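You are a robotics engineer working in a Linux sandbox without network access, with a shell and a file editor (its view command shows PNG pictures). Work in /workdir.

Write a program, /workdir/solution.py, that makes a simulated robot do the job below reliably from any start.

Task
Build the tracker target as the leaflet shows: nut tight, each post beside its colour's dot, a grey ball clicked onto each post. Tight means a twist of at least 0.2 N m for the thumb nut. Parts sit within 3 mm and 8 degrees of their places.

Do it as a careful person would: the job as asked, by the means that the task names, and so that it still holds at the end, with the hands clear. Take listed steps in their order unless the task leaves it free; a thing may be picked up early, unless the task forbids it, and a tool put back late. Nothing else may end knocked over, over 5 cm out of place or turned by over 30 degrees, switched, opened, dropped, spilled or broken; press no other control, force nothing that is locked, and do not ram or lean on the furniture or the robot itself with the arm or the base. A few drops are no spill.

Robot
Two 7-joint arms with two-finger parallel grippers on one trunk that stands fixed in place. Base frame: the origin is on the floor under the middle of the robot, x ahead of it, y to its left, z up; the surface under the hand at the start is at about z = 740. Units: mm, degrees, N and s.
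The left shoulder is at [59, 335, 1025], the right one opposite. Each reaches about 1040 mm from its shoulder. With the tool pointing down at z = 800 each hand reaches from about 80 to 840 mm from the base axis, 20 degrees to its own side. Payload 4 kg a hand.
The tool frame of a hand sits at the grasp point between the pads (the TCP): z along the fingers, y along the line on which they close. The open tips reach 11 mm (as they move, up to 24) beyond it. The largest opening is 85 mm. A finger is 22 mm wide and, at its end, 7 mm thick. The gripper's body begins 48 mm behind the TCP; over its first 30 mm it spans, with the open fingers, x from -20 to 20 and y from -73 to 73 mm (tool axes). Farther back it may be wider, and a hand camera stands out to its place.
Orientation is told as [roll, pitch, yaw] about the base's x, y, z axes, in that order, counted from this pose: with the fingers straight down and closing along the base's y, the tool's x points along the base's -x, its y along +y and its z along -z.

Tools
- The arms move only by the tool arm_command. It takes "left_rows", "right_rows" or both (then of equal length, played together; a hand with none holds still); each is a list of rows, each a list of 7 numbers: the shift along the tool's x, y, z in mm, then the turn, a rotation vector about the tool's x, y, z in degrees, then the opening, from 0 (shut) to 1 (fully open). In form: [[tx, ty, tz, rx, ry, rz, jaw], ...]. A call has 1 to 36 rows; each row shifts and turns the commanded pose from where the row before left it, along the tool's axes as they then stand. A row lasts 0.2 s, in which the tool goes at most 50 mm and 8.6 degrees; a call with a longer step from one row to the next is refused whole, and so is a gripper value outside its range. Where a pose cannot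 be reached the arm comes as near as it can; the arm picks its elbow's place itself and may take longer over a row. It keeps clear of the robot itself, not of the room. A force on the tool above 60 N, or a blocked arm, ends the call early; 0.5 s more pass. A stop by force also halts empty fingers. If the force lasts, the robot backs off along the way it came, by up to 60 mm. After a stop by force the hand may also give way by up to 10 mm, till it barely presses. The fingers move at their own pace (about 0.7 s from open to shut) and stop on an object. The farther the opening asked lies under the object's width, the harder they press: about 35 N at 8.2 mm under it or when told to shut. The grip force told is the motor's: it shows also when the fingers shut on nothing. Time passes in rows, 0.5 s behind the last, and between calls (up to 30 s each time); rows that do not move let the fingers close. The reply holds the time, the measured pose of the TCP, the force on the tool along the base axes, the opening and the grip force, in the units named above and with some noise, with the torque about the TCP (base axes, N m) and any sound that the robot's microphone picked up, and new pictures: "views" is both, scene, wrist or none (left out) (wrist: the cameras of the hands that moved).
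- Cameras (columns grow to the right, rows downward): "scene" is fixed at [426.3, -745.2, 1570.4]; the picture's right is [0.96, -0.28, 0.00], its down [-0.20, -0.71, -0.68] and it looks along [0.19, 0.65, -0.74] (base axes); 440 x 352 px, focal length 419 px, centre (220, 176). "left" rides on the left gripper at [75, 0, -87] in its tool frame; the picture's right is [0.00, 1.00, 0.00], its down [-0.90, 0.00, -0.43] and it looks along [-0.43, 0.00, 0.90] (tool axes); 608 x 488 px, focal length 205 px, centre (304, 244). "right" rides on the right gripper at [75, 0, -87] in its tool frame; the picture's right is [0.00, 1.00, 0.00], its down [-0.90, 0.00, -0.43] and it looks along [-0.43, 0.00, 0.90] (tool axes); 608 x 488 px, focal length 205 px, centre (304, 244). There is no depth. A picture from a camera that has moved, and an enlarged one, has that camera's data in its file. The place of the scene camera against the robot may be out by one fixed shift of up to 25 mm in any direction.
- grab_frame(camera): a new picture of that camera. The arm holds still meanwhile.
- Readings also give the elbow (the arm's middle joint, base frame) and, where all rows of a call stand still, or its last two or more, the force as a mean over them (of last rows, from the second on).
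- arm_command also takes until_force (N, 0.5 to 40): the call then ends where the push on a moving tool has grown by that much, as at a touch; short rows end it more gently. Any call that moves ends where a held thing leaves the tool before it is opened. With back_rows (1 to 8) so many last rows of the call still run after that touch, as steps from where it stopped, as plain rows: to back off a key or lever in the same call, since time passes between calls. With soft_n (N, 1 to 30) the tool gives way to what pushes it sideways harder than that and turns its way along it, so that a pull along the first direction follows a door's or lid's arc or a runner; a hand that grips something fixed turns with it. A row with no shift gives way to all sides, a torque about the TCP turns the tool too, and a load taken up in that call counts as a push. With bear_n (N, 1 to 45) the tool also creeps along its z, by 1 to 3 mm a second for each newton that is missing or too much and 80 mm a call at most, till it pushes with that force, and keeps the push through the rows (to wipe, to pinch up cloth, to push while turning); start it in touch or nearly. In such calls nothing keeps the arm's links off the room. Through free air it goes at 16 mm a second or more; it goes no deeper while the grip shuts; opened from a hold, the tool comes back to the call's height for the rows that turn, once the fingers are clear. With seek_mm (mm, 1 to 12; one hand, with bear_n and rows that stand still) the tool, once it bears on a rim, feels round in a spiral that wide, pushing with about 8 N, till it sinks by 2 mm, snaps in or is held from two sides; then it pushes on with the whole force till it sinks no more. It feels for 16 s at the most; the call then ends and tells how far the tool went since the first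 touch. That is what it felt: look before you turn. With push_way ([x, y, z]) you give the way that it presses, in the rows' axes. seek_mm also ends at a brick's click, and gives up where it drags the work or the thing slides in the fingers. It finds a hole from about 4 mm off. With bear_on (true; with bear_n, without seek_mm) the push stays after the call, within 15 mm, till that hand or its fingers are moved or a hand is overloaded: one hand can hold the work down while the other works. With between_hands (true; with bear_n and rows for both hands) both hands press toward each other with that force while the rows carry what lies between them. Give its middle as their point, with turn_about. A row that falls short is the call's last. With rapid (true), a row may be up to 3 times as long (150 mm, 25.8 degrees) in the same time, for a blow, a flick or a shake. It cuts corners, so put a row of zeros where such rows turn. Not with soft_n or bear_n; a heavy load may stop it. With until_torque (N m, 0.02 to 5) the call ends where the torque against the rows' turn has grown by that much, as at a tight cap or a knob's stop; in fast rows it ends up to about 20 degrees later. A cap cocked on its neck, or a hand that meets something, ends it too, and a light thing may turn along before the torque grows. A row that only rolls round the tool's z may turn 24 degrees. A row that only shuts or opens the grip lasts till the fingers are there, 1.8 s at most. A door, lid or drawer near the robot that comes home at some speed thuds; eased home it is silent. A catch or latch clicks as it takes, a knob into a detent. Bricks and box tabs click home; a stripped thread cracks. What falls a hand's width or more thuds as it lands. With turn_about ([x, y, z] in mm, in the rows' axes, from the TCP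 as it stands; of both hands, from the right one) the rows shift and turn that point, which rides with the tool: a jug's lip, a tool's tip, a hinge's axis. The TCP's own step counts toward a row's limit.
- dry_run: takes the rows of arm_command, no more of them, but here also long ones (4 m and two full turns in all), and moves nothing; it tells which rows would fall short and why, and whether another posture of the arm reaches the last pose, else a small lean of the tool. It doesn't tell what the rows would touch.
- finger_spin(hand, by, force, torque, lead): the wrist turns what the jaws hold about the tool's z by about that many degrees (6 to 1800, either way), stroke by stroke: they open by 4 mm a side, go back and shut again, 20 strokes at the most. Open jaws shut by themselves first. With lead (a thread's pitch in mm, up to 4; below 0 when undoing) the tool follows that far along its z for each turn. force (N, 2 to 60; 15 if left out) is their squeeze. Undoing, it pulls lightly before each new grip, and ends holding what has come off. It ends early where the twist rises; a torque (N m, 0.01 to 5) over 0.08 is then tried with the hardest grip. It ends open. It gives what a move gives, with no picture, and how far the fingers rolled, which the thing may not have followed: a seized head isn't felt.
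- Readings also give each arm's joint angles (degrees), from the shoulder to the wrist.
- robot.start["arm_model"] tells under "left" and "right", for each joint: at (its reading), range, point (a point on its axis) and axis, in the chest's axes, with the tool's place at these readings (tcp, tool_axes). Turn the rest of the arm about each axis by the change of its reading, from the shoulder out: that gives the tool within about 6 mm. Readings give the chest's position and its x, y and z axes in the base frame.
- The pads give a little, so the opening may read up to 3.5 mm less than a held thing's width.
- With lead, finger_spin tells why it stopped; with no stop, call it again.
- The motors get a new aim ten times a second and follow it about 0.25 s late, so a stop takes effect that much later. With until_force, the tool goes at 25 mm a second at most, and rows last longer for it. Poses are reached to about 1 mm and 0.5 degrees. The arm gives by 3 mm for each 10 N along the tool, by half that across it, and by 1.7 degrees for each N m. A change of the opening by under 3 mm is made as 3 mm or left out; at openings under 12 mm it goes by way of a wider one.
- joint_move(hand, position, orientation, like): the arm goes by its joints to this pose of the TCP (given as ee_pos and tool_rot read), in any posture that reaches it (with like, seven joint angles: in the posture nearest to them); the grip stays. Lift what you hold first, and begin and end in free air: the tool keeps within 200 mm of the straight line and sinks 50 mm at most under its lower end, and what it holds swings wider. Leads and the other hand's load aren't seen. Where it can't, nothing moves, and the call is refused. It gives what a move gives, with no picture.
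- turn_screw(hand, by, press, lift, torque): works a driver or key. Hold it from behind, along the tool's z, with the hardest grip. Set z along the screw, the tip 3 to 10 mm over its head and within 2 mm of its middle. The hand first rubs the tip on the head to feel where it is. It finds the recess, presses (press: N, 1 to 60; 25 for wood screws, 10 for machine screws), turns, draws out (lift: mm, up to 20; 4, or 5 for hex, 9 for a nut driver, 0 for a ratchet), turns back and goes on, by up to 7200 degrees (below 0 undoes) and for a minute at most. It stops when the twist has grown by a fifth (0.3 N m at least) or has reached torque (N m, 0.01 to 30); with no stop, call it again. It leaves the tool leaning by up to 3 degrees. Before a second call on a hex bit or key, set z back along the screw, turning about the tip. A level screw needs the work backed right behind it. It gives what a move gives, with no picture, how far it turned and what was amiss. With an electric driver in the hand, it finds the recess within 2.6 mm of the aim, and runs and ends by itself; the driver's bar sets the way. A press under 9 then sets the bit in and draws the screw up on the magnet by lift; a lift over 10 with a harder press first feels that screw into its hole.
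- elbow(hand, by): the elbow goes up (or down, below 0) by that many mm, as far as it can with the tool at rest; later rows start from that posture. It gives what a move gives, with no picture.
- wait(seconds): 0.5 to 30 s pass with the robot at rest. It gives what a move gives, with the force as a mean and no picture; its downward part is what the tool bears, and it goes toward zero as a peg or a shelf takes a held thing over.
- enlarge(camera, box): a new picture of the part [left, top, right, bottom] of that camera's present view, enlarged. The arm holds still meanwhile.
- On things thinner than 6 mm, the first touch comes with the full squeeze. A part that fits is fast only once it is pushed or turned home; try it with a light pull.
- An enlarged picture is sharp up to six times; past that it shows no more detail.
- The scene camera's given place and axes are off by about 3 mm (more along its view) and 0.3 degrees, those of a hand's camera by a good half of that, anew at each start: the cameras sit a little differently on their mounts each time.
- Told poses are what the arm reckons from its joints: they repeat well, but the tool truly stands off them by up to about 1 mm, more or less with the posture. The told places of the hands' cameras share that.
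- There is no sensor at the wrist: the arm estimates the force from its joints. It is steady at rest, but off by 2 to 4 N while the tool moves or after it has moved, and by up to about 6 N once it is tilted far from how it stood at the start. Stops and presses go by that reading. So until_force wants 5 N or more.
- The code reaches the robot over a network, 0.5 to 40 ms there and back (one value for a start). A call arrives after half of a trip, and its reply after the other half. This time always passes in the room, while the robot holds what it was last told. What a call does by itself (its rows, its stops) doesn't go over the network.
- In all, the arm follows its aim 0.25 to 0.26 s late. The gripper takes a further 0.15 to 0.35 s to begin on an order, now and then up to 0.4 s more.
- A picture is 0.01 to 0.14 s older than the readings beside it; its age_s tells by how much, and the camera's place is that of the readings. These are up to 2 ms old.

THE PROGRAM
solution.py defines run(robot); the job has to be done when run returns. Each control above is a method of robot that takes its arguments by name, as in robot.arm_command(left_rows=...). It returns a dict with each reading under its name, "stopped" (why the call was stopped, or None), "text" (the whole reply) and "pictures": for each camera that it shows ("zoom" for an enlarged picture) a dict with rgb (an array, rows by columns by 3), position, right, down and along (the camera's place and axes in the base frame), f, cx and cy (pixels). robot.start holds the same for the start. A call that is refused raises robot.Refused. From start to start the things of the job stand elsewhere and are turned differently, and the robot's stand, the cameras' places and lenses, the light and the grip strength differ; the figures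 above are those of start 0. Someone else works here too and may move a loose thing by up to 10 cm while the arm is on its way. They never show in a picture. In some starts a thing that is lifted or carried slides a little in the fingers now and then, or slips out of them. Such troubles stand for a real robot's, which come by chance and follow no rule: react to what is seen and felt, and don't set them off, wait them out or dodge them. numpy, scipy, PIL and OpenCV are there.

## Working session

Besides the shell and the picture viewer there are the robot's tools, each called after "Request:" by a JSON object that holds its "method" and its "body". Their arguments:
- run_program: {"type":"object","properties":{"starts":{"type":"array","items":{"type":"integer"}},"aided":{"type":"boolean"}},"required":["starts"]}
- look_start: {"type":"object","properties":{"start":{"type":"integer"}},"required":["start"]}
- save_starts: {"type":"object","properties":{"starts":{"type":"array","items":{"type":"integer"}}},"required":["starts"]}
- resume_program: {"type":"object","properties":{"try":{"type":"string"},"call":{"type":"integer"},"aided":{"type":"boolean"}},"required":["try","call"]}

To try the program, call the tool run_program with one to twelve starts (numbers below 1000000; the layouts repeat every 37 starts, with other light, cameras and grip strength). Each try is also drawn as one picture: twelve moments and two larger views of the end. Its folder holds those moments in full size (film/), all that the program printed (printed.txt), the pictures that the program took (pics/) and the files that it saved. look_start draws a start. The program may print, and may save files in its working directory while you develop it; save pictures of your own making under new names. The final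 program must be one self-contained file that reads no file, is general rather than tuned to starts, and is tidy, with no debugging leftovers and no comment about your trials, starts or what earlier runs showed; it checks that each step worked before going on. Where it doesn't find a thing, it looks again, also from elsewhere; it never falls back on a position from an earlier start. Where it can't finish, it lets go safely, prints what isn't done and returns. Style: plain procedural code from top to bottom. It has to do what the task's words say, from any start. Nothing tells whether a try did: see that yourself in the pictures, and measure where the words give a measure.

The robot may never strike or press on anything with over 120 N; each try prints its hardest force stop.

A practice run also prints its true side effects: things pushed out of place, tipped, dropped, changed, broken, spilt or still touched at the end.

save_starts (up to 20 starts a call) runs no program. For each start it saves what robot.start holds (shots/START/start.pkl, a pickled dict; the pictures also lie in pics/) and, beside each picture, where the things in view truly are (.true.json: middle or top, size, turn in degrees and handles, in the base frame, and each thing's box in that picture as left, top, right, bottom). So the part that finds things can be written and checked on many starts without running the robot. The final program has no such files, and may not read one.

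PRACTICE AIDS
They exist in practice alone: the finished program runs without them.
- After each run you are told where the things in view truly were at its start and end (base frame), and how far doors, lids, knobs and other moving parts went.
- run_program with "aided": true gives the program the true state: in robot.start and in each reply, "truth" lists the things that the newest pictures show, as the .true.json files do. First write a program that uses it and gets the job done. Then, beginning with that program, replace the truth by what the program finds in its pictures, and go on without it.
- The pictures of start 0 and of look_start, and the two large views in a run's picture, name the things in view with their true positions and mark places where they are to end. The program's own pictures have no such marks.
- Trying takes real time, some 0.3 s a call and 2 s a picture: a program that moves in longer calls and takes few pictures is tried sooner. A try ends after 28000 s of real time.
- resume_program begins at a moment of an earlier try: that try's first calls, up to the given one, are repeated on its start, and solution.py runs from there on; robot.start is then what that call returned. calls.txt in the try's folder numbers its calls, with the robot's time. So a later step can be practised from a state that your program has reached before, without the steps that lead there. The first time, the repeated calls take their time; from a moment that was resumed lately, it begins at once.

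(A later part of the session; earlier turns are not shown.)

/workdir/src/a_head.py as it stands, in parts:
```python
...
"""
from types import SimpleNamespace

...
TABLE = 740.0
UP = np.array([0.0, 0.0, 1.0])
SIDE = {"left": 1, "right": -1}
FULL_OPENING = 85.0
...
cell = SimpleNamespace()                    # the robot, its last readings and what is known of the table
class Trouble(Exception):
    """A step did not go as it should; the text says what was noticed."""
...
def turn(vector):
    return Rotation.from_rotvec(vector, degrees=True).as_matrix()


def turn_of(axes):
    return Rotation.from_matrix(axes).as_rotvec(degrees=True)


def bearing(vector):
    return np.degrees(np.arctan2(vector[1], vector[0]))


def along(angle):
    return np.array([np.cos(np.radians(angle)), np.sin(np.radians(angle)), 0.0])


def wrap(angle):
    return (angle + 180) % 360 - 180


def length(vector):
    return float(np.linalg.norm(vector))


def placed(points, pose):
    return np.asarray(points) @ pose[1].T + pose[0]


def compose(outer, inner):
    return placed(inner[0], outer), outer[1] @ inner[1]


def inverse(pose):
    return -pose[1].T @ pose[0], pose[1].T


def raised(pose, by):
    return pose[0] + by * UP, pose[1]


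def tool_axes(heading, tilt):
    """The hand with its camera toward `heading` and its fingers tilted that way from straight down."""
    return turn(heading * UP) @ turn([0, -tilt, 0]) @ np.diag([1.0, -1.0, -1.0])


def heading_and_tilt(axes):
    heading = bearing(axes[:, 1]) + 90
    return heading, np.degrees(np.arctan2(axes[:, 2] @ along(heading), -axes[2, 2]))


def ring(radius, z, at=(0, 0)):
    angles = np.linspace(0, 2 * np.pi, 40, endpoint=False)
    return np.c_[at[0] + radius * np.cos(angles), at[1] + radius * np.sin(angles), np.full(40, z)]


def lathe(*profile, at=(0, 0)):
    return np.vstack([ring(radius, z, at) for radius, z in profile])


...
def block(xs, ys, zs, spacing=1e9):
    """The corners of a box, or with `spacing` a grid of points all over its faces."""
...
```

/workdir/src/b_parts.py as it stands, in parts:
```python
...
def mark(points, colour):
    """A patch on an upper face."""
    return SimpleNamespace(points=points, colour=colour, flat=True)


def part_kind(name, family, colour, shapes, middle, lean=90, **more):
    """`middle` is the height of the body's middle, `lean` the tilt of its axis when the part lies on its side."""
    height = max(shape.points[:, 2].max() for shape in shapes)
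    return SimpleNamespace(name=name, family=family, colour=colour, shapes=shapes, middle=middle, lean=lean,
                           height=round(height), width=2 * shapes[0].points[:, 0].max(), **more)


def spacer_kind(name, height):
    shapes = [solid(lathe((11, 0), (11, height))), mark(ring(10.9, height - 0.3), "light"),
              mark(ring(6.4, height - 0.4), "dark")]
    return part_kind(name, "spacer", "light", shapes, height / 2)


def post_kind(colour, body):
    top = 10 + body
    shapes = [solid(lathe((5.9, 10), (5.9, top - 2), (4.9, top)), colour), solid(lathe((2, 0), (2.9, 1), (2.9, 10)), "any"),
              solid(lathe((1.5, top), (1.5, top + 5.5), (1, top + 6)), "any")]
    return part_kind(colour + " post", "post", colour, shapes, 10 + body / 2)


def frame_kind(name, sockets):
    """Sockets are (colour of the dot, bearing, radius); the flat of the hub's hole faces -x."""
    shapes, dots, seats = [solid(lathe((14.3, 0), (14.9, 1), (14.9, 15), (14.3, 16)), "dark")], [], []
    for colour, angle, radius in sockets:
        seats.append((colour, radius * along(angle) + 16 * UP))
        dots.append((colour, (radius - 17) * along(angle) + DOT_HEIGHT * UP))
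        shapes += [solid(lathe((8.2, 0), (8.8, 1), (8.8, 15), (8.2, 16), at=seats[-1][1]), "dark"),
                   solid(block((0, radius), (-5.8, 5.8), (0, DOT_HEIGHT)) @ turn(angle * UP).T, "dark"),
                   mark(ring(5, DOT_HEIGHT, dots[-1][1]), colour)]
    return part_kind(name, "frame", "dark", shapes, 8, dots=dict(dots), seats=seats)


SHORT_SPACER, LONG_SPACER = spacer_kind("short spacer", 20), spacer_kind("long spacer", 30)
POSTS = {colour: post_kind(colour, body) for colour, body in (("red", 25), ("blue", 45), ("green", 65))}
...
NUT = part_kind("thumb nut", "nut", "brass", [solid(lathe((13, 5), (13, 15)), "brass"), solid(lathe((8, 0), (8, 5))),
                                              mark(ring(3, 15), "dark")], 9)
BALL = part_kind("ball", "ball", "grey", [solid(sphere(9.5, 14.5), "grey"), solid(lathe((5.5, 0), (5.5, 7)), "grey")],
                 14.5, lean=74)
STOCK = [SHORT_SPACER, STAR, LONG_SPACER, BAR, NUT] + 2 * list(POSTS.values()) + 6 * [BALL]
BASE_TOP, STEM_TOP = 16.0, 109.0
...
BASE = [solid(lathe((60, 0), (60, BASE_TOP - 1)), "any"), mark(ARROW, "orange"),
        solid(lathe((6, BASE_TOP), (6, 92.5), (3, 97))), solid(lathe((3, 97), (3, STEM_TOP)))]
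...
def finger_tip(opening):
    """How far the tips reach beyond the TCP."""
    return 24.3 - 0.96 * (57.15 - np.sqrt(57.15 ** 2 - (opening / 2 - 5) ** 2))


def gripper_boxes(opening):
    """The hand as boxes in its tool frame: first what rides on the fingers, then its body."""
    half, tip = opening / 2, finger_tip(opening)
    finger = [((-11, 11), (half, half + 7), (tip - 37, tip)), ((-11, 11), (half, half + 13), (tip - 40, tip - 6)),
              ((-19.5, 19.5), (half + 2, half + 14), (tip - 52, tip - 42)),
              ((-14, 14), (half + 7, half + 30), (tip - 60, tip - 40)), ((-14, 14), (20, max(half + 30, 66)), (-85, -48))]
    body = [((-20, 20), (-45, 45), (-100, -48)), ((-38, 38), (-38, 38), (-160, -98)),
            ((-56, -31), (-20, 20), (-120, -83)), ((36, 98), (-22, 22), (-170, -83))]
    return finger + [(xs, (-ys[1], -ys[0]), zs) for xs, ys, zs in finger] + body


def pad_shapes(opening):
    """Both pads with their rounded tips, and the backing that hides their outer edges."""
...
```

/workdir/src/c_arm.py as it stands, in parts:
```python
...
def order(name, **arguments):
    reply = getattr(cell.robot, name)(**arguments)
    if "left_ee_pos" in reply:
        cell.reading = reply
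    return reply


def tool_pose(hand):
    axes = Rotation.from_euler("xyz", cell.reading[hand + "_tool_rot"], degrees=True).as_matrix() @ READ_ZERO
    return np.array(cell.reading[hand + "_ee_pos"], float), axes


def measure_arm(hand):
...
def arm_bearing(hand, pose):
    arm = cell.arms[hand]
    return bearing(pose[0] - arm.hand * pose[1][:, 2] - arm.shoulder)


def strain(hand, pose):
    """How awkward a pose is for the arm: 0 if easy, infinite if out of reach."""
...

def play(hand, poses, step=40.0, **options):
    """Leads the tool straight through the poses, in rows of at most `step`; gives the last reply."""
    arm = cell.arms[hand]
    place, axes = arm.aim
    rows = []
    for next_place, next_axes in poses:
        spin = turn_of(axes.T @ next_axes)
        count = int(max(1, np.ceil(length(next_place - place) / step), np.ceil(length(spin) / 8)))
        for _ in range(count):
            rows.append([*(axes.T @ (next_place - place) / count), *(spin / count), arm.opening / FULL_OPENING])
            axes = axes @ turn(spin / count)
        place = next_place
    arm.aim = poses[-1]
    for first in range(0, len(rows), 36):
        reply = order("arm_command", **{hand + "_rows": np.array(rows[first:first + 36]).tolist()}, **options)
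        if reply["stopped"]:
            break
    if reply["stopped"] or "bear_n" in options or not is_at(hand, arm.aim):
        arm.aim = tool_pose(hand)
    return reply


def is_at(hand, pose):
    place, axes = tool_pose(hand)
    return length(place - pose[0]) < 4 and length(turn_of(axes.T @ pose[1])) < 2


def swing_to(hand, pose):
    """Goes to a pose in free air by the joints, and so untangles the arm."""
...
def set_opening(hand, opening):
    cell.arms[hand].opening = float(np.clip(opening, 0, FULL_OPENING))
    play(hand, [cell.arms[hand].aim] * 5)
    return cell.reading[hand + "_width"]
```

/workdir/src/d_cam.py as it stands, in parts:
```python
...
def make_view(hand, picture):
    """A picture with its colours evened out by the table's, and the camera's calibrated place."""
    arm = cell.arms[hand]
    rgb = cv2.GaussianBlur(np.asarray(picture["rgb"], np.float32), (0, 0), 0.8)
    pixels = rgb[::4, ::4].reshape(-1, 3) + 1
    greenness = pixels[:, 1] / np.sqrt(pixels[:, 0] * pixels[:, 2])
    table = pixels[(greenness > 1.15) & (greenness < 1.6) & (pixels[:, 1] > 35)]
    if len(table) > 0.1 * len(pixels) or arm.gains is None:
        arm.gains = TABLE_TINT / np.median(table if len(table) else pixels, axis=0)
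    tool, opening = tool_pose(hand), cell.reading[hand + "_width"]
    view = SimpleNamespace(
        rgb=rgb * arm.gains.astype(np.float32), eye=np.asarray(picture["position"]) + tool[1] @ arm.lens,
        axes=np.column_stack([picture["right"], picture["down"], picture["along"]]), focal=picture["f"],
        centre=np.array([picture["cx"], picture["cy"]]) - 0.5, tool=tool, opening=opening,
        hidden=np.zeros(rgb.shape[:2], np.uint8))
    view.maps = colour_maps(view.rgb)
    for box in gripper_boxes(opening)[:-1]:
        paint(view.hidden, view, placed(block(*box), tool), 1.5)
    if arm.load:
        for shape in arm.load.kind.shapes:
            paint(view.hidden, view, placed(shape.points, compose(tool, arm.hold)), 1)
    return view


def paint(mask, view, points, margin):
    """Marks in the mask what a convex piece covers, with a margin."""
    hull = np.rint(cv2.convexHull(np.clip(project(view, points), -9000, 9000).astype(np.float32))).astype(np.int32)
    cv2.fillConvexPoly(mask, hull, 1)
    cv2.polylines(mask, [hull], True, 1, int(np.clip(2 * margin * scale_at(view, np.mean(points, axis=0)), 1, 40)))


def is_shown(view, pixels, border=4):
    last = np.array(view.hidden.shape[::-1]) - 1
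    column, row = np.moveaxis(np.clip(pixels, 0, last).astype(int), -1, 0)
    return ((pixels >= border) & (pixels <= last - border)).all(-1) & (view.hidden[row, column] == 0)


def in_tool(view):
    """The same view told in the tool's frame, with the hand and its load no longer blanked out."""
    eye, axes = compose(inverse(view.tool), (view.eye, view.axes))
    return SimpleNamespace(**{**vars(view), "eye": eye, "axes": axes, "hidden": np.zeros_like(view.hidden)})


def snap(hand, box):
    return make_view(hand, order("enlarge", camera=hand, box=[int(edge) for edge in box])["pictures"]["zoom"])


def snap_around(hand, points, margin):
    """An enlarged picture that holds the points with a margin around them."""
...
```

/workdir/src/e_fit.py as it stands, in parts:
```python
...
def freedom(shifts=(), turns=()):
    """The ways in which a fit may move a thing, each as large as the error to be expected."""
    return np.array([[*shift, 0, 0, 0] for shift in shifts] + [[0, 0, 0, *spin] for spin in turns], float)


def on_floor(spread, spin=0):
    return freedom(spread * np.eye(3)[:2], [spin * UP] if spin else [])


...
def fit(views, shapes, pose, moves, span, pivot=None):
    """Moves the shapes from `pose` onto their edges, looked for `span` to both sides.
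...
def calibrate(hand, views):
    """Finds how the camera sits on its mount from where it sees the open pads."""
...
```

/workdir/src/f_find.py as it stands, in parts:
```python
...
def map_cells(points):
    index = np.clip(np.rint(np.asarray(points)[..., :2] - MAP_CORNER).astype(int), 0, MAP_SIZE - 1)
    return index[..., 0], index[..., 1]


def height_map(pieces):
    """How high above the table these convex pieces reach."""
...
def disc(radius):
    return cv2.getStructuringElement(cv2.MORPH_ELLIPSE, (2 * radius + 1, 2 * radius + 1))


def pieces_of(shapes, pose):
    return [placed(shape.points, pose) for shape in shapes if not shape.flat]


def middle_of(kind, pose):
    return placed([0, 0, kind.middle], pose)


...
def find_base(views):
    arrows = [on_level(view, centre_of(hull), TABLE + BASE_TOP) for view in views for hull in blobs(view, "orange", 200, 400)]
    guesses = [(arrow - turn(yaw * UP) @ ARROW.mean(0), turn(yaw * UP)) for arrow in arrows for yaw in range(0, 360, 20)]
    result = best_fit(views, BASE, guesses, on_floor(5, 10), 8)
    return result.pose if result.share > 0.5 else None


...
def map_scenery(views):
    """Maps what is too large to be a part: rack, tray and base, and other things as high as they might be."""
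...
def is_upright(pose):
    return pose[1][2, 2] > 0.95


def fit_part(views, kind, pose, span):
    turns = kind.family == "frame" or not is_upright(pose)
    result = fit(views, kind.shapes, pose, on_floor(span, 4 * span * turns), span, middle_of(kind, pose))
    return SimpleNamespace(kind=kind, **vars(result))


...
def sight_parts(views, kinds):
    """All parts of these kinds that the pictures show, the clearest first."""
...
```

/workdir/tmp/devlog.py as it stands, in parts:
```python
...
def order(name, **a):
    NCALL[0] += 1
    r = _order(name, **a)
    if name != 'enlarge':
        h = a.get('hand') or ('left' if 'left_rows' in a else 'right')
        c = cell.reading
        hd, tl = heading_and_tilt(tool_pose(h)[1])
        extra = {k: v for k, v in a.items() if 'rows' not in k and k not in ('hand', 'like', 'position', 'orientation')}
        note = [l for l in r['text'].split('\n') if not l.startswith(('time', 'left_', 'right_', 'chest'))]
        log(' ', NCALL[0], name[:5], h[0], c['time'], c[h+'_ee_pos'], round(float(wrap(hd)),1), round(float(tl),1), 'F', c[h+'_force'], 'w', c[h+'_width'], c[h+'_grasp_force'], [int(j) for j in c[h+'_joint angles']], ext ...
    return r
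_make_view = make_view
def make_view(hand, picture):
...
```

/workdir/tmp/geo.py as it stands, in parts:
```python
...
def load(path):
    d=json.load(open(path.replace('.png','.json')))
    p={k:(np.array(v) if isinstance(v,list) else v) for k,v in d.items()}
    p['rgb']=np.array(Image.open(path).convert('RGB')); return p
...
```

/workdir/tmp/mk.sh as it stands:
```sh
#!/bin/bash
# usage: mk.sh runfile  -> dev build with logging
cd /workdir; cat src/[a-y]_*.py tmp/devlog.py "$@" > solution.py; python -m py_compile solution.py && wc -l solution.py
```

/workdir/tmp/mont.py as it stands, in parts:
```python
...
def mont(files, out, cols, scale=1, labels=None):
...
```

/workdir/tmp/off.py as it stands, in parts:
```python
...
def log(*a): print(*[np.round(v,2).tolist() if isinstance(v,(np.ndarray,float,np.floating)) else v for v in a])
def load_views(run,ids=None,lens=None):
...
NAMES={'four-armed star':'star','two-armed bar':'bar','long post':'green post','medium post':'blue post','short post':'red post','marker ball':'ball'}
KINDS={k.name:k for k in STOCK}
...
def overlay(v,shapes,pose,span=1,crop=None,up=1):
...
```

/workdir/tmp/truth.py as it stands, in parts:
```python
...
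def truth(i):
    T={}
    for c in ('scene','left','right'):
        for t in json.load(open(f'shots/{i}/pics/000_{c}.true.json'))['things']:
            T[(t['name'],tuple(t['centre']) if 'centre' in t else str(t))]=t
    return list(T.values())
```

```bash
cd /workdir; python - <<'E'
s=open('/workdir/src/b_parts.py').read()
a=s.index('def part_kind'); b=s.index('def spacer_kind')
s=s[:a]+'''def part_kind(name, family, colour, shapes, middle, grip, bite, lean=90, **more):
    """A kind of part, with its foot at the origin and its axis along z.

    `middle` and `grip` are the heights of its body's middle and of the point to hold, `bite` is how far the pads
    reach below that point, and `lean` is the tilt of its axis when it lies on its side.
    """
    height = max(shape.points[:, 2].max() for shape in shapes)
    return SimpleNamespace(name=name, family=family, colour=colour, shapes=shapes, middle=middle, grip=grip, bite=bite,
                           lean=lean, height=round(height), width=round(2 * shapes[0].points[:, 0].max()), **more)


'''+s[b:]
s=s.replace('shapes, height / 2)','shapes, height / 2, height - 5, 11)').replace('shapes, 10 + body / 2)','shapes, 10 + body / 2, top - 8, 13)').replace('shapes, 8, dots','shapes, 8, 15, 6.7, dots')
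s=s.replace('"dark")], 9)','"dark")], 10, 11, 7.5)').replace('14.5, lean=74)','14.5, 14.5, 11, lean=74)')
s=s.replace('((-56, -31), (-20, 20), (-120, -83)), ((36, 98), (-22, 22), (-170, -83))]','((-56, -31), (-20, 20), (-120, -83)), ((36, 98), (-22, 22), (-170, -83)), ((-55, 55), (-55, 55), (-330, -160))]')
open('/workdir/src/b_parts.py','w').write(s)
s=open('/workdir/src/d_cam.py').read()
s=s.replace('gripper_boxes(opening)[:-1]','gripper_boxes(opening)[:-3]')
s=s.replace('''    if arm.load:
        for shape in arm.load.kind.shapes:
            paint(view.hidden, view, placed(shape.points, compose(tool, arm.hold)), 1)
''','''    if arm.load:
        blank_out(view, arm.load.kind.shapes, compose(tool, arm.hold))
''')
s=s.replace('''def is_shown(''','''def blank_out(view, shapes, pose):
    for shape in shapes:
        paint(view.hidden, view, placed(shape.points, pose), 1.2)


def is_shown(''')
open('/workdir/src/d_cam.py','w').write(s)
s=open('/workdir/src/c_arm.py').read()
a=s.index('def play'); b=s.index('def is_at')
s=s[:a]+'''def play(hand, poses, step=25.0, rest=3, **options):
    """Leads the tool straight through the poses in rows of at most `step`, rests, and gives the last reply."""
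    arm = cell.arms[hand]
    place, axes = arm.aim
    rows = []
    for next_place, next_axes in poses:
        spin = turn_of(axes.T @ next_axes)
        count = int(max(1, np.ceil(length(next_place - place) / step), np.ceil(length(spin) / 8)))
        for _ in range(count):
            rows.append([*(axes.T @ (next_place - place) / count), *(spin / count)])
            axes = axes @ turn(spin / count)
        place = next_place
    rows = np.insert(np.array(rows + rest * [[0.0] * 6]), 6, arm.opening / FULL_OPENING, 1)
    arm.aim = place, axes
    for batch in np.array_split(rows, int(np.ceil(len(rows) / 36))):
        reply = order("arm_command", **{hand + "_rows": batch.tolist()}, **options)
        if reply["stopped"]:
            break
    if reply["stopped"] or "bear_n" in options or not is_at(hand, arm.aim):
        arm.aim = tool_pose(hand)
    return reply


'''+s[b:]
s=s.replace('play(hand, [cell.arms[hand].aim] * 5)','play(hand, [], rest=7)')
open('/workdir/src/c_arm.py','w').write(s.rstrip()+'\n\n\n')
E
cat > src/g_plan.py <<'E'
# ---------------------------------------------------------------- planning

PLAY = 6.0          # the gap between each open pad and the part
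HOVER = 55.0        # how far above a grip the hand stops to look


def obstacles(without=None):
    pieces = pieces_of(BASE, cell.base)
    for part in cell.parts:
        if part is not without and part.pose is not None:
            pieces += pieces_of(part.kind.shapes, part.pose)
    return np.maximum(cell.floor, height_map(pieces))


def room_without(part):
    """The obstacles' heights, widened by three margins, each with what it costs to come that near."""
    heights = obstacles(part)
    return [(cv2.dilate(heights, disc(margin)), cost) for margin, cost in ((2, np.inf), (5, 1.5), (10, 0.4))]


@cache
def hand_points(width):
    """Points all over the hand, opened for a part of that width."""
    opening = min(width + 2 * PLAY, FULL_OPENING)
    tip = finger_tip(opening)
    points = [shape.points[::3] for shape in pad_shapes(opening) if shape.colour]
    for xs, ys, zs in gripper_boxes(opening):
        if zs[1] > -25:
            points.append(block(xs, ys, (zs[0], min(zs[1], tip - 5)), 5))
        else:
            points.append(block(*[np.add(sorted(sides), (-3, 3)) for sides in (xs, ys, zs)], 10))
    return np.vstack(points) + (finger_tip(width) - tip) * UP


def pose_cost(hand, tool, width, room, rise):
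    """What it costs to hold a part at this pose of the tool, coming straight down from `rise` above."""
    cost = max(strain(hand, tool), strain(hand, raised(tool, rise)))
    if cost < np.inf:
        points = placed(hand_points(width), tool)
        where = map_cells(points)
        cost += next((price for heights, price in room if (points[:, 2] < TABLE + 1 + heights[where]).any()), 0)
    return cost


def gripping(kind, pose, heading, tilt):
    """The tool's pose for taking a part that stands or lies at `pose`."""
    axes = tool_axes(heading, tilt)
    above_corner = (kind.bite if is_upright(pose) else min(kind.bite, kind.width / 2 - 1.5)) - 5
    sine = abs(np.sin(np.radians(tilt)))
    inward = np.clip(above_corner / (sine + 0.3), 0, 6)
    behind_tips = 5 + (above_corner - inward * sine) / np.cos(np.radians(tilt))
    in_pads = [(inward - 6) * (1 if tilt >= 0 else -1), 0, finger_tip(kind.width) - behind_tips]
    return placed([0, 0, kind.grip], pose) - axes @ in_pads, axes


def spun(pose, angle):
    return pose[0], pose[1] @ turn(angle * UP)


def best_move(kind, start, goal, room, rise, plumb=False):
    """The cheapest way to take a part from `start` to `goal` in one grip; with `plumb` the tool must point down."""
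    best = SimpleNamespace(cost=np.inf)
    headings = range(-180, 180, 15) if is_upright(start) else bearing(start[1][:, 1]) + np.array([90, -90])
    for hand in SIDE:
        for tilt in range(-60, 61, 5) if not is_upright(start) else [0] if plumb else range(-10, 51, 5):
            takes = [(pose_cost(hand, tool, kind.width, room, HOVER), heading, tool)
                     for heading in headings for tool in [gripping(kind, start, heading, tilt)]]
            if kind.family != "frame" and is_upright(start):
                takes = [min(takes, key=lambda take: take[0])]
            for take_cost, heading, tool in takes:
                grip = compose(inverse(start), tool)
                lean = heading_and_tilt(grip[1])[1]
                cost = take_cost + ((lean - 18) / 30) ** 2 + (tilt / 60) ** 4
                if cost < best.cost and not (plumb and abs(lean) > 1):
                    for spin in [0] if kind.family == "frame" else range(0, 360, 15):
                        seat = spun(goal, spin)
                        total = cost + pose_cost(hand, compose(seat, grip), kind.width, room, rise)
                        if total < best.cost:
                            best = SimpleNamespace(cost=total, hand=hand, heading=heading, tilt=tilt, seat=seat)
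    return best


def free_spots(part):
    """A few roomy places on the table within easy reach."""
    blocked = (obstacles(part) > 0) | (cell.table == 0)
    roomy = cv2.distanceTransform((~blocked).astype(np.uint8), cv2.DIST_L2, 5)
    need = 25 + max(length(point[:2]) for shape in part.kind.shapes for point in shape.points[::5])
    spots = []
    for near in ((480, 0), (560, 170), (560, -170), (480, 300), (480, -300)):
        grid = np.stack(np.mgrid[-90:91:10, -90:91:10, :1], -1).reshape(-1, 3) + [*near, TABLE]
        space = roomy[map_cells(grid)]
        choice = np.argmax(np.minimum(space, need + 25) - 0.1 * np.hypot(*(grid[:, :2] - near).T))
        if space[choice] > need:
            spots.append(grid[choice].astype(float))
    return spots


def plan_move(part, step):
    """The next move for a part: to its seat, or to a free spot first if no single grip serves well."""
    kind, room = part.kind, room_without(part)
    seat, rise, plumb = seat_of(step), step.depth + 20, kind is NUT
    best = best_move(kind, part.pose, seat, room, rise, plumb)
    best.final = True
    if best.cost > 4:
        for spot in free_spots(part):
            for yaw in range(0, 360, 30) if kind.family == "frame" else [0]:
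                between = spot, turn(yaw * UP)
                first = best_move(kind, part.pose, between, room, HOVER)
                first.cost += 2
                if first.cost < best.cost:
                    first.cost += best_move(kind, between, seat, room, rise, plumb).cost
                    first.final = False
                    best = min(best, first, key=lambda move: move.cost)
    if best.cost == np.inf:
        raise Trouble(f"neither hand can get at the {kind.name}")
    return best


def travel(hand, goal):
    """Swings the hand and its load to a pose, no higher than it takes to clear what lies between."""
    arm = cell.arms[hand]
    ends = []
    for pose in (arm.aim, goal):
        wrist, direction = pose[0] - arm.hand * pose[1][:, 2] - arm.shoulder, arm_bearing(hand, pose)
        heading, tilt = heading_and_tilt(pose[1])
        ends.append([length(wrist[:2]), wrist[2], direction, wrap(heading - direction), tilt])
    count = int(3 + length(goal[0] - arm.aim[0]) / 18 + abs(np.diff(ends, axis=0)[0, 2:]).max() / 6)
    path = []
    for radius, z, direction, roll, tilt in np.linspace(*ends, count):
        axes = tool_axes(direction + roll, tilt)
        path.append((arm.shoulder + radius * along(direction) + z * UP + arm.hand * axes[:, 2], axes))
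    path[0], path[-1] = arm.aim, goal
    points = np.vstack([hand_points(FULL_OPENING if arm.opening > 60 else 20)]
                       + (pieces_of(arm.load.kind.shapes, arm.hold) if arm.load else []))
    heights = np.maximum(cv2.dilate(obstacles(), disc(18)), 42) + TABLE + 16
    needed = np.array([pose[0][2] + max(0, (heights[map_cells(moved)] - moved[:, 2]).max())
                       for pose in path for moved in [placed(points, pose)]])
    apart = np.maximum(abs(np.subtract.outer(np.arange(count), np.arange(count))) - 1, 0)
    levels = (needed - 12 * apart).max(1)
    path = [raised(pose, level - pose[0][2]) for pose, level in zip(path, levels)]
    stopped = play(hand, path + [goal])["stopped"]
    check_load(hand)
    if stopped:
        raise Trouble(f"the {hand} arm was stopped on its way ({stopped})")
    if not is_at(hand, goal):
        swing_to(hand, raised(goal, max(0, tool_pose(hand)[0][2] - goal[0][2])))
        play(hand, [goal])
        check_load(hand)
    if not is_at(hand, goal):
        raise Trouble(f"the {hand} arm fell short of its pose")


def check_load(hand):
    arm = cell.arms[hand]
    if arm.load and cell.reading[hand + "_width"] < arm.load.kind.width - 6:
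        name, arm.load = arm.load.kind.name, None
        raise Trouble(f"the {name} is no longer between the fingers")


def park(hand):
    rest = np.array([380.0, SIDE[hand] * 450, 980]), tool_axes(0, 0)
    if not is_at(hand, rest):
        cell.arms[hand].opening = FULL_OPENING
        travel(hand, rest)


E
sed -i 's/^from types import SimpleNamespace/from functools import cache\nfrom types import SimpleNamespace/' src/a_head.py
cat > src/h_look.py <<'E'
# ---------------------------------------------------------------- looking

WIDE_BOX, FINGER_BOX = (144, 40, 464, 297), (194, 220, 414, 396)
CLEAR_SIGHT = 0.52


def scan_table(shift):
    """Pictures of the whole table from a grid of places, moved by `shift`; each hand takes its own side."""
    views = []
    for hand, side in SIDE.items():
        park(other_hand(hand))
        arm, fingers = cell.arms[hand], []
        arm.opening = FULL_OPENING
        rows = [(430, 0), (530, 16), (610, 32)]
        for column, y in enumerate((480, 240, 0)[:3 if side < 0 else 2]):
            for x, tilt in rows[::-1] if column % 2 else rows:
                pose = np.array([x, side * y, 975.0]) + shift, tool_axes(0, tilt)
                if cell.floor is None:
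                    play(hand, [pose], 40)
                else:
                    travel(hand, pose)
                views.append(snap(hand, WIDE_BOX))
                if not arm.lens.any() and tilt == 16:
                    fingers.append(snap(hand, FINGER_BOX))
        if fingers:
            calibrate(hand, fingers)
            for view in views:
                view.eye = view.eye + view.tool[1] @ arm.lens * (view.hand == hand)
    return views


def other_hand(hand):
    return "left" if hand == "right" else "right"


def blank_out_built(view):
    blank_out(view, BASE[1:], cell.base)
    for part in cell.parts:
        if part.built:
            blank_out(view, part.kind.shapes, part.pose)


def survey():
    """Finds the base, the scenery and all loose parts anew."""
    cell.surveys += 1
    views = scan_table(np.array([(0, 0, 0), (25, 70, 15), (-15, -70, 30)][(cell.surveys - 1) % 3]))
    if cell.floor is None:
        cell.base = find_base(views)
        if cell.base is None:
            raise Trouble("the base is not to be seen")
        map_scenery(views)
    for view in views:
        blank_out_built(view)
    loose = [part for part in cell.parts if not part.built]
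    sightings = [seen for seen in sight_parts(views, [part.kind for part in loose]) if seen.share > CLEAR_SIGHT]
    for part in loose:
        seen = next((seen for seen in sightings if seen.kind is part.kind), None)
        sightings = [other for other in sightings if other is not seen]
        part.pose = seen and seen.pose
    log('survey', [(p.kind.name, p.pose and np.round(p.pose[0]).tolist(), p.pose and is_upright(p.pose)) for p in loose])
    cell.stale = False


def distance(part, seen):
    return length(middle_of(part.kind, part.pose) - middle_of(seen.kind, seen.pose)) if part.pose else np.inf


def look_around(hand):
    """Looks round the hand, and notes the new place of any loose part that has been moved."""
    view = snap(hand, (64, 30, 544, 415))
    blank_out_built(view)
    loose = [part for part in cell.parts if not part.built]
    sightings = [seen for seen in sight_parts([view], [part.kind for part in loose]) if seen.share > CLEAR_SIGHT]
    unseen = [part for part in loose if all(distance(part, seen) > 15 for seen in sightings)]
    for seen in sightings:
        candidates = [part for part in unseen if part.kind is seen.kind and distance(part, seen) < 130]
        if candidates and seen.share > 0.65 and all(distance(part, seen) > 15 for part in loose):
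            part = min(candidates, key=lambda part: distance(part, seen))
            log('MOVED', part.kind.name, part.pose[0], seen.pose[0], seen.share)
            part.pose = seen.pose
            unseen = [other for other in unseen if other is not part]


def look_closely(hand, part):
    """Measures a loose part's pose from the hand above it."""
    view = snap_around(hand, np.vstack(pieces_of(part.kind.shapes, part.pose)), 22)
    blank_out_built(view)
    sightings = [fit_part([view], part.kind, part.pose, 4)]
    if part.kind.family != "frame":
        sightings += [seen for seen in sight_parts([view], [part.kind]) if distance(part, seen) < 20]
    seen = max(sightings, key=merit)
    log('close', view.id, part.kind.name, seen.pose[0], seen.pose[0] - part.pose[0], is_upright(seen.pose), [round(s.share, 2) for s in sightings])
    DBG(view, part.kind.shapes, seen.pose)
    if seen.share < 0.45:
        part.pose = None
        raise Trouble(f"the {part.kind.name} is not where it was seen")
    part.pose = fit_part([view], part.kind, seen.pose, 1.5).pose


def look_at_load(hand):
    """Measures how the part sits between the pads."""
    arm = cell.arms[hand]
    kind = arm.load.kind
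    view = in_tool(snap_around(hand, np.vstack(pieces_of(kind.shapes, compose(tool_pose(hand), arm.hold))), 10))
    axis = arm.hold[1][:, 2]
    moves = freedom(np.diag([2, 0.7, 1.5]), [[0, 6, 0]] + [2 * axis] * (kind.family == "frame"))
    result = fit([view], kind.shapes, arm.hold, moves, 4, placed([0, 0, kind.grip], arm.hold))
    log('load', view.id, kind.name, result.share, 'grip shift', placed([0, 0, kind.grip], result.pose) - placed([0, 0, kind.grip], arm.hold), 'foot', result.pose[0] - arm.hold[0], turn_of(result.pose[1] @ arm.hold[1].T))
    DBG(view, kind.shapes, result.pose)
    if result.share > 0.3:
        arm.hold = result.pose
    return result.share


E
cat > src/i_work.py <<'E'
# ---------------------------------------------------------------- the work

def list_steps():
    """The leaflet's steps in order. Each names a kind of part, what it goes onto, its seat there and how deep."""
    def step(name, kind, onto, seat, depth):
        return SimpleNamespace(name=name, kind=kind, onto=onto, seat=np.array(seat, float), depth=depth, part=None)

    stack, z = {}, BASE_TOP
    for kind in (SHORT_SPACER, STAR, LONG_SPACER, BAR):
        stack[kind.name] = step(f"{kind.name} on the stem", kind, None, z * UP, STEM_TOP - z)
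        z += kind.height
    nut = step("thumb nut tight", NUT, stack[BAR.name], BAR.height * UP, STEM_TOP - z)
    posts = [step(f"{colour} post on the {frame.name}", POSTS[colour], stack[frame.name], socket - 10 * UP, 10)
             for frame in (STAR, BAR) for colour, socket in frame.seats]
    balls = [step(f"ball on the {post.name}", BALL, post, (post.kind.height - 6) * UP, 6) for post in posts]
    return [*stack.values(), nut, *posts, *balls]


def seat_of(step):
    return compose(step.onto.part.pose if step.onto else cell.base, (step.seat, np.eye(3)))


def pick_up(part, move):
    hand, kind = move.hand, part.kind
    arm = cell.arms[hand]
    planned = part.pose
    park(other_hand(hand))
    arm.opening = kind.width + 2 * PLAY
    travel(hand, raised(gripping(kind, planned, move.heading, move.tilt), HOVER))
    look_around(hand)
    if part.pose is planned:
        look_closely(hand, part)
    if length(part.pose[0] - planned[0]) > 8 or length(turn_of(part.pose[1] @ planned[1].T)) > 12:
        return False
    heading = move.heading + turn_of(part.pose[1] @ planned[1].T)[2]
    tool = gripping(kind, part.pose, heading, move.tilt)
    if pose_cost(hand, tool, kind.width, room_without(part), HOVER) == np.inf:
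        return False
    play(hand, [raised(tool, 35)], rest=0)
    if play(hand, [tool], 8, until_force=10)["stopped"]:
        play(hand, [raised(tool, HOVER)])
        raise Trouble(f"the fingers met something on their way to the {kind.name}")
    width = set_opening(hand, 0)
    if not -5 < width - kind.width < 2:
        set_opening(hand, kind.width + 2 * PLAY)
        play(hand, [raised(tool, HOVER)])
        raise Trouble(f"the fingers closed to {width} mm instead of on the {kind.name}")
    arm.load, arm.hold, part.pose = part, compose(inverse(tool_pose(hand)), part.pose), None
    arm.hold[0][1] -= placed([0, 0, kind.grip], arm.hold)[1]
    play(hand, [raised(tool, 14)], 4, rest=0)
    play(hand, [raised(tool, HOVER)], 12)
    check_load(hand)
    look_at_load(hand)
    return True


def holding_at(hand, pose):
    """The tool's pose that puts its load at `pose`."""
    return compose(pose, inverse(cell.arms[hand].hold))


def load_pose(hand):
    return compose(tool_pose(hand), cell.arms[hand].hold)


def let_go(hand):
    arm = cell.arms[hand]
    part, arm.load = arm.load, None
    set_opening(hand, part.kind.width + 2 * PLAY)
    play(hand, [raised(arm.aim, 25)], 8, rest=0)


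def set_down(hand, pose):
    arm = cell.arms[hand]
    travel(hand, holding_at(hand, raised(pose, 20)))
    look_at_load(hand)
    play(hand, [holding_at(hand, raised(pose, 5))], rest=0)
    play(hand, [holding_at(hand, raised(pose, -2))], 1.5, until_force=6)
    arm.load.pose = pose
    let_go(hand)


def look_at_seat(hand, step):
    """Measures the seat from where the hand is now."""
    seat = seat_of(step)
    if step.onto is None:
        shapes, pose, moves, shown = BASE, cell.base, on_floor(1.5, 0.3), placed(BASE[0].points, cell.base)
    else:
        shapes, pose = step.onto.kind.shapes, step.onto.part.pose
        moves, shown = on_floor(1.5, 1.5 * (step.kind is NUT)), np.vstack(pieces_of(shapes, pose))
        if step.kind.family == "post":
            first = 1 + 3 * int(np.argmin([length(socket - step.seat) for _, socket in step.onto.kind.seats]))
            shapes = shapes[first:first + 3] + [mark(ring(3.2, 14.3, step.seat), "dark")]
            shown = placed(shapes[0].points, pose)
    view = snap_around(hand, shown, 12)
    for part in cell.parts:
        if part.built and (step.onto is None or part.pose[0][2] > pose[0][2] + 1):
            blank_out(view, part.kind.shapes, part.pose)
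    result = fit([view], shapes, pose, moves, 3, seat[0])
    log('seat', view.id, step.name, result.share, result.hits, result.pose[0] - pose[0])
    DBG(view, shapes, result.pose)
    return compose(result.pose, (step.seat, np.eye(3)))


def gap_to(hand, seat):
    return load_pose(hand)[0] - seat[0]


def put_on(hand, step, planned):
    arm = cell.arms[hand]
    part = arm.load
    spin = turn_of(seat_of(step)[1].T @ planned[1])[2]
    tool = holding_at(hand, raised(planned, step.depth + 14))
    back = -22 * along(heading_and_tilt(tool[1])[0]) * (step.onto is not None)
    travel(hand, (tool[0] + back, tool[1]))
    look_at_load(hand)
    seat = spun(look_at_seat(hand, step), spin)
    play(hand, [holding_at(hand, raised(seat, step.depth + 14))], 8, rest=0)
    play(hand, [holding_at(hand, raised(seat, step.depth + 3))], 4)
    log('over', gap_to(hand, seat))
    snap_around(hand, placed(ring(15, step.depth), seat), 10)
    play(hand, [holding_at(hand, raised(seat, -1.5))], 2 if step.depth < 15 else 5, until_force=8)
    log('down', gap_to(hand, seat))
    if part.kind is NUT:
        for _ in range(4):
            reply = order("finger_spin", hand=hand, by=1500, force=15, torque=0.3, lead=1.0)
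            log('spin', gap_to(hand, seat), reply["text"][-300:] if 0 else '')
            if reply["stopped"]:
                break
        arm.aim, arm.opening = tool_pose(hand), cell.reading[hand + "_width"]
    elif part.kind.family in ("post", "ball") or gap_to(hand, seat)[2] > 1.5:
        down = (tool_pose(hand)[1].T @ -UP).tolist()
        play(hand, [], rest=10, bear_n=22, push_way=down)
        log('pushed', gap_to(hand, seat))
        if gap_to(hand, seat)[2] > 1.5:
            play(hand, [], rest=5, bear_n=22, push_way=down, seek_mm=4)
            log('sought', gap_to(hand, seat))
    snap_around(hand, placed(ring(15, 0), seat), 20)
    part.pose, part.built, step.part = spun(seat, -spin), True, part
    let_go(hand)


def do_step(step):
    for _ in range(8):
        try:
            if cell.stale:
                survey()
            found = [part for part in cell.parts if part.kind is step.kind and not part.built and part.pose]
            if not found:
                raise Trouble(f"no {step.kind.name} is to be seen")
            part = max(found, key=lambda part: is_upright(part.pose))
            move = plan_move(part, step)
            log('PLAN', step.name, part.pose[0], move.hand, move.cost, move.heading, move.tilt, move.final, move.seat[0], bearing(move.seat[1][:, 0]))
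            if not pick_up(part, move):
                continue
            if not move.final:
                set_down(move.hand, move.seat)
                continue
            put_on(move.hand, step, move.seat)
            return True
        except Trouble as trouble:
            log('TROUBLE', trouble)
            print(f"{step.name}: {trouble}")
            cell.stale = True
            if any(arm.load for arm in cell.arms.values()):
                return False
    return False


def run(robot):
    cell.robot, cell.reading = robot, robot.start
    cell.arms = {hand: measure_arm(hand) for hand in SIDE}
    cell.parts = [SimpleNamespace(kind=kind, pose=None, built=False) for kind in STOCK]
    cell.floor, cell.surveys, cell.stale = None, 0, True
    for hand, side in SIDE.items():
        swing_to(hand, (np.array([380.0, side * 450, 980]), tool_axes(0, 0)))
    for step in list_steps()[:LIMIT]:
        if not do_step(step):
            print("Not done:", step.name)
            break
    for hand in SIDE:
        park(hand)
E
python - <<'E'
s=open('/workdir/src/d_cam.py').read()
s=s.replace("tool=tool, opening=opening,","hand=hand, tool=tool, opening=opening,")
open('/workdir/src/d_cam.py','w').write(s)
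s=open('/workdir/src/g_plan.py').read()
s=s.replace('''        cell.arms[hand].opening = FULL_OPENING
        travel(hand, rest)''','''        if cell.floor is None:
            play(hand, [rest], 40)
        else:
            travel(hand, rest)''')
open('/workdir/src/g_plan.py','w').write(s)
E
cat >> tmp/devlog.py <<'E'

FITS = []
def DBG(view, shapes, pose):
    FITS.append(dict(id=view.id, shapes=shapes, pose=pose, eye=view.eye, axes=view.axes, hidden=np.packbits(view.hidden)))
    pickle.dump(FITS, open('fits.pkl', 'wb'))
E
python - <<'E'
s=open('/workdir/tmp/devlog.py').read()
s=s.replace("""note = [l for l in r['text'].split('\\n') if not l.startswith(('time', 'left_', 'right_', 'chest'))]""","""note = [l for l in r['text'].split('\\n') if not l.startswith(('time', 'left_', 'right_', 'chest', 'left joints allow', 'right joints allow'))]
        if r['stopped']: note = ['STOP:' + str(r['stopped'])] + [l for l in note if str(r['stopped']) not in l]
        if 'push_way' in extra: extra['push_way'] = 1""")
open('/workdir/tmp/devlog.py','w').write(s)
E
cat >> tmp/off.py <<'E'
def show_fits(run,ids=None,out='/workdir/tmp/a.png',cols=4,scale=.65,raw=False):
    V={v.id:v for v in load_views(run,ids=ids)}; ims=[]; lab=[]
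    F={f['id']:f for f in pickle.load(open(f'/workdir/runs/{run}/fits.pkl','rb'))}
    for i,v in V.items():
        if i in F and not raw:
            f=F[i]; v.eye,v.axes=f['eye'],f['axes']; v.hidden=np.unpackbits(f['hidden']).reshape(v.hidden.shape)
            im=overlay(v,f['shapes'],f['pose'],.8)
        else: im=Image.fromarray(shown(v,.6))
        ims.append(im); lab.append(i)
    mont(ims,out,cols,scale,lab)
E
echo "LIMIT=17" > tmp/cfg.py; tmp/mk.sh tmp/cfg.py
cat > tmp/t_plan.py <<'E'
exec(open('/workdir/tmp/off.py').read())
import time
def setup(k):
    s=pickle.load(open(f'shots/{k}/start.pkl','rb')); cell.reading=s; cell.arms={h:measure_arm(h) for h in SIDE}
    T=truth(k); m=np.mean([t['centre'] for t in T if t['name']=='medium post'],0)
    cell.base=(np.array([m[0]+15,m[1]-300,740]),np.eye(3)); b=cell.base
    cell.floor=height_map([placed(lathe((60,0),(60,16)),b),placed(block((-65,35),(220,380),(0,14)),b),placed(block((-65,35),(-380,-220),(0,8)),b)])
    cell.table=np.zeros_like(cell.floor); cell.table[100:800,250:1350]=1
    cell.parts=[]
    for t in T:
        K=KINDS[NAMES.get(t['name'],t['name'])]
        A=turn((t['yaw']+90)*UP) if K.family=='frame' else np.eye(3); p=np.array([*t['centre'][:2],t['foot_top_z'][0]],float)
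        if t['tilt']>20:
            A=turn(t['yaw']*UP)@turn([0,K.lean,0]); p=p+K.width/2*UP-A[:,2]*K.middle
        cell.parts.append(SimpleNamespace(kind=K,pose=(p,A),built=False))
    cell.parts.append(SimpleNamespace(kind=BALL,pose=(np.array([420,-250,740.]),np.eye(3)),built=False))
for k in map(int,sys.argv[1:]):
    setup(k); out=[]; t0=time.time()
    for step in list_steps():
        part=max([p for p in cell.parts if p.kind is step.kind and not p.built],key=lambda p:is_upright(p.pose))
        for i in range(3):
            try: m=plan_move(part,step)
            except Trouble as e: out.append('FAIL '+step.name); m=None; break
            out.append(f"{step.kind.name[:5]}:{m.hand[0]}{m.tilt}/{m.cost:.1f}"+('' if m.final else '>'))
            if m.final: break
            part.pose=m.seat
        part.pose=seat_of(step); part.built=True; step.part=part
    print(k,cell.base[0][:2],' '.join(out),round(time.time()-t0))
E
python tmp/t_plan.py 0 2 16 22
```

```text
1187 solution.py
0 [725. -95.] short:l40/0.9 star:l30/2.0 long :r15/0.1 bar:r25/2.3 FAIL thumb nut tight red p:l15/0.0 blue :l20/0.0 blue :l25/0.5 green:l35/0.7 red p:l15/0.2 green:r30/0.2 ball:r15/0.0 ball:r10/0.1 ball:r20/0.2 ball:r15/0.2 ball:r15/0.0 ball:l35/0.7 3
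2 [625. -45.] short:r40/1.2 star:l15/0.1 long :r15/0.1 bar:r10/0.7 thumb:r15/2.4> thumb:r0/0.4 red p:l15/0.0 blue :l15/0.0 blue :l10/0.4 green:l15/0.0 red p:l10/0.1 green:l15/0.0 ball:l15/0.0 ball:r10/0.2 ball:r10/0.2 ball:r15/0.0 ball:l15/0.0 FAIL ball on the green post on the bar 4
16 [575.  55.] short:l40/1.3 star:l15/0.0 long :r15/0.0 bar:r10/0.4 thumb:r0/0.4 red p:l5/0.2 blue :l15/0.0 blue :l5/0.4 green:l15/0.0 FAIL red post on the bar green:l15/0.0 ball:l15/0.0 ball:l15/0.0 ball:l15/0.0 ball:l15/0.0 ball:r15/0.0 ball:l15/0.0 3
22 [ 575. -145.] short:r40/1.3 star:l10/1.1 long :r15/0.1 bar:l10/0.5 thumb:r0/0.4 red p:r15/0.0 blue :r15/0.0 blue :r15/0.1 green:r15/0.0 red p:r15/0.0 green:r15/0.0 ball:r0/0.4 ball:r10/0.1 ball:r-5/0.7 ball:r15/0.0 ball:r10/0.1 ball:l20/0.0 3
```

Request:
{"method": "run_program", "body": {"starts": [22,8]}}

```text
start 22: the program ran to its end; ended at 899 s after 395 calls; force stops 0; side effects: none; picture: runs/012_start22/film.png
truly, at the start (base frame, mm): short spacer middle [456.0, 144.0, 750.0], turned 44.0 degrees; four-armed star middle [725.0, 189.0, 748.0], turned 164.0 degrees; long spacer middle [709.0, -149.0, 755.0], turned -129.0 degrees; two-armed bar middle [698.0, 10.0, 748.0], turned 11.0 degrees; long post middle [587.0, 205.0, 784.0], turned -90.0 degrees; medium post middle [533.0, 155.0, 774.0], turned -90.0 degrees; short post middle [400.0, 33.0, 760.0], turned 154.0 degrees; medium post middle [587.0, 155.0, 774.0], turned -90.0 degrees; long post middle [587.0, 105.0, 784.0], turned -90.0 degrees; short post middle [432.0, 218.0, 760.0], turned 9.0 degrees; thumb nut middle [588.0, -269.0, 747.0], turned 20.0 degrees; marker ball middle [406.0, -282.0, 752.0], turned -150.0 degrees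; marker ball middle [524.0, -320.0, 752.0], turned -43.0 degrees; marker ball middle [356.0, -447.0, 752.0], turned 18.0 degrees; marker ball middle [629.0, -319.0, 752.0], turned -74.0 degrees; marker ball middle [552.0, -403.0, 760.0], turned -16.0 degrees
truly, at the end (base frame, mm): short spacer middle [575.0, -145.0, 766.0], turned -2.0 degrees; four-armed star middle [578.0, -143.0, 784.0], turned -91.0 degrees; long spacer middle [575.0, -146.0, 807.0], turned -160.0 degrees; two-armed bar middle [578.0, -145.0, 830.0], turned -91.0 degrees; long post middle [633.0, -151.0, 866.0], turned -120.0 degrees; medium post middle [533.0, -195.0, 810.0], turned -120.0 degrees; short post middle [540.0, -67.0, 800.0], turned 135.0 degrees; medium post middle [623.0, -90.0, 810.0], turned -105.0 degrees; long post middle [610.0, -220.0, 820.0], turned -120.0 degrees; short post middle [524.0, -137.0, 846.0], turned -21.0 degrees; thumb nut middle [575.0, -145.0, 845.0], turned -32.0 degrees; marker ball middle [610.0, -220.0, 867.0], turned -150.0 degrees; marker ball middle [645.0, 35.0, 748.0], turned 99.0 degrees; marker ball middle [633.0, -151.0, 913.0], turned 48.0 degrees; marker ball middle [533.0, -195.0, 847.0], turned -60.0 degrees; marker ball middle [524.0, -137.0, 873.0], turned 15.0 degrees

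start 8: the program ran to its end; ended at 927 s after 401 calls; force stops 0; side effects: none; picture: runs/012_start8/film.png
truly, at the start (base frame, mm): short spacer middle [478.0, 24.0, 750.0], turned -147.0 degrees; four-armed star middle [817.0, 285.0, 748.0], turned -113.0 degrees; long spacer middle [783.0, 78.0, 755.0], turned 162.0 degrees; two-armed bar middle [770.0, -113.0, 748.0], turned -33.0 degrees; long post middle [637.0, 305.0, 784.0], turned -90.0 degrees; medium post middle [583.0, 255.0, 774.0], turned -90.0 degrees; short post middle [434.0, 6.0, 760.0], turned -117.0 degrees; medium post middle [637.0, 255.0, 774.0], turned -90.0 degrees; long post middle [637.0, 205.0, 784.0], turned -90.0 degrees; short post middle [407.0, 290.0, 760.0], turned 38.0 degrees; thumb nut middle [592.0, -195.0, 747.0], turned -90.0 degrees; marker ball middle [522.0, -309.0, 752.0], turned 148.0 degrees; marker ball middle [600.0, -294.0, 760.0], turned 139.0 degrees; marker ball middle [539.0, -352.0, 752.0], turned 118.0 degrees; marker ball middle [693.0, -167.0, 752.0], turned 120.0 degrees; marker ball middle [605.0, -334.0, 760.0], turned 96.0 degrees
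truly, at the end (base frame, mm): short spacer middle [625.0, -45.0, 766.0], turned -146.0 degrees; four-armed star middle [627.0, -43.0, 784.0], turned -89.0 degrees; long spacer middle [625.0, -45.0, 807.0], turned 128.0 degrees; two-armed bar middle [628.0, -44.0, 830.0], turned -91.0 degrees; long post middle [661.0, -119.0, 820.0], turned -120.0 degrees; medium post middle [583.0, -96.0, 810.0], turned -121.0 degrees; short post middle [588.0, 33.0, 800.0], turned -132.0 degrees; medium post middle [671.0, 11.0, 810.0], turned -104.0 degrees; long post middle [682.0, -51.0, 866.0], turned -106.0 degrees; short post middle [573.0, -36.0, 846.0], turned 8.0 degrees; thumb nut middle [625.0, -45.0, 845.0], turned -112.0 degrees; marker ball middle [683.0, -51.0, 913.0], turned 169.0 degrees; marker ball middle [671.0, 11.0, 847.0], turned 61.0 degrees; marker ball middle [583.0, -96.0, 847.0], turned 170.0 degrees; marker ball middle [573.0, -36.0, 873.0], turned 133.0 degrees
```

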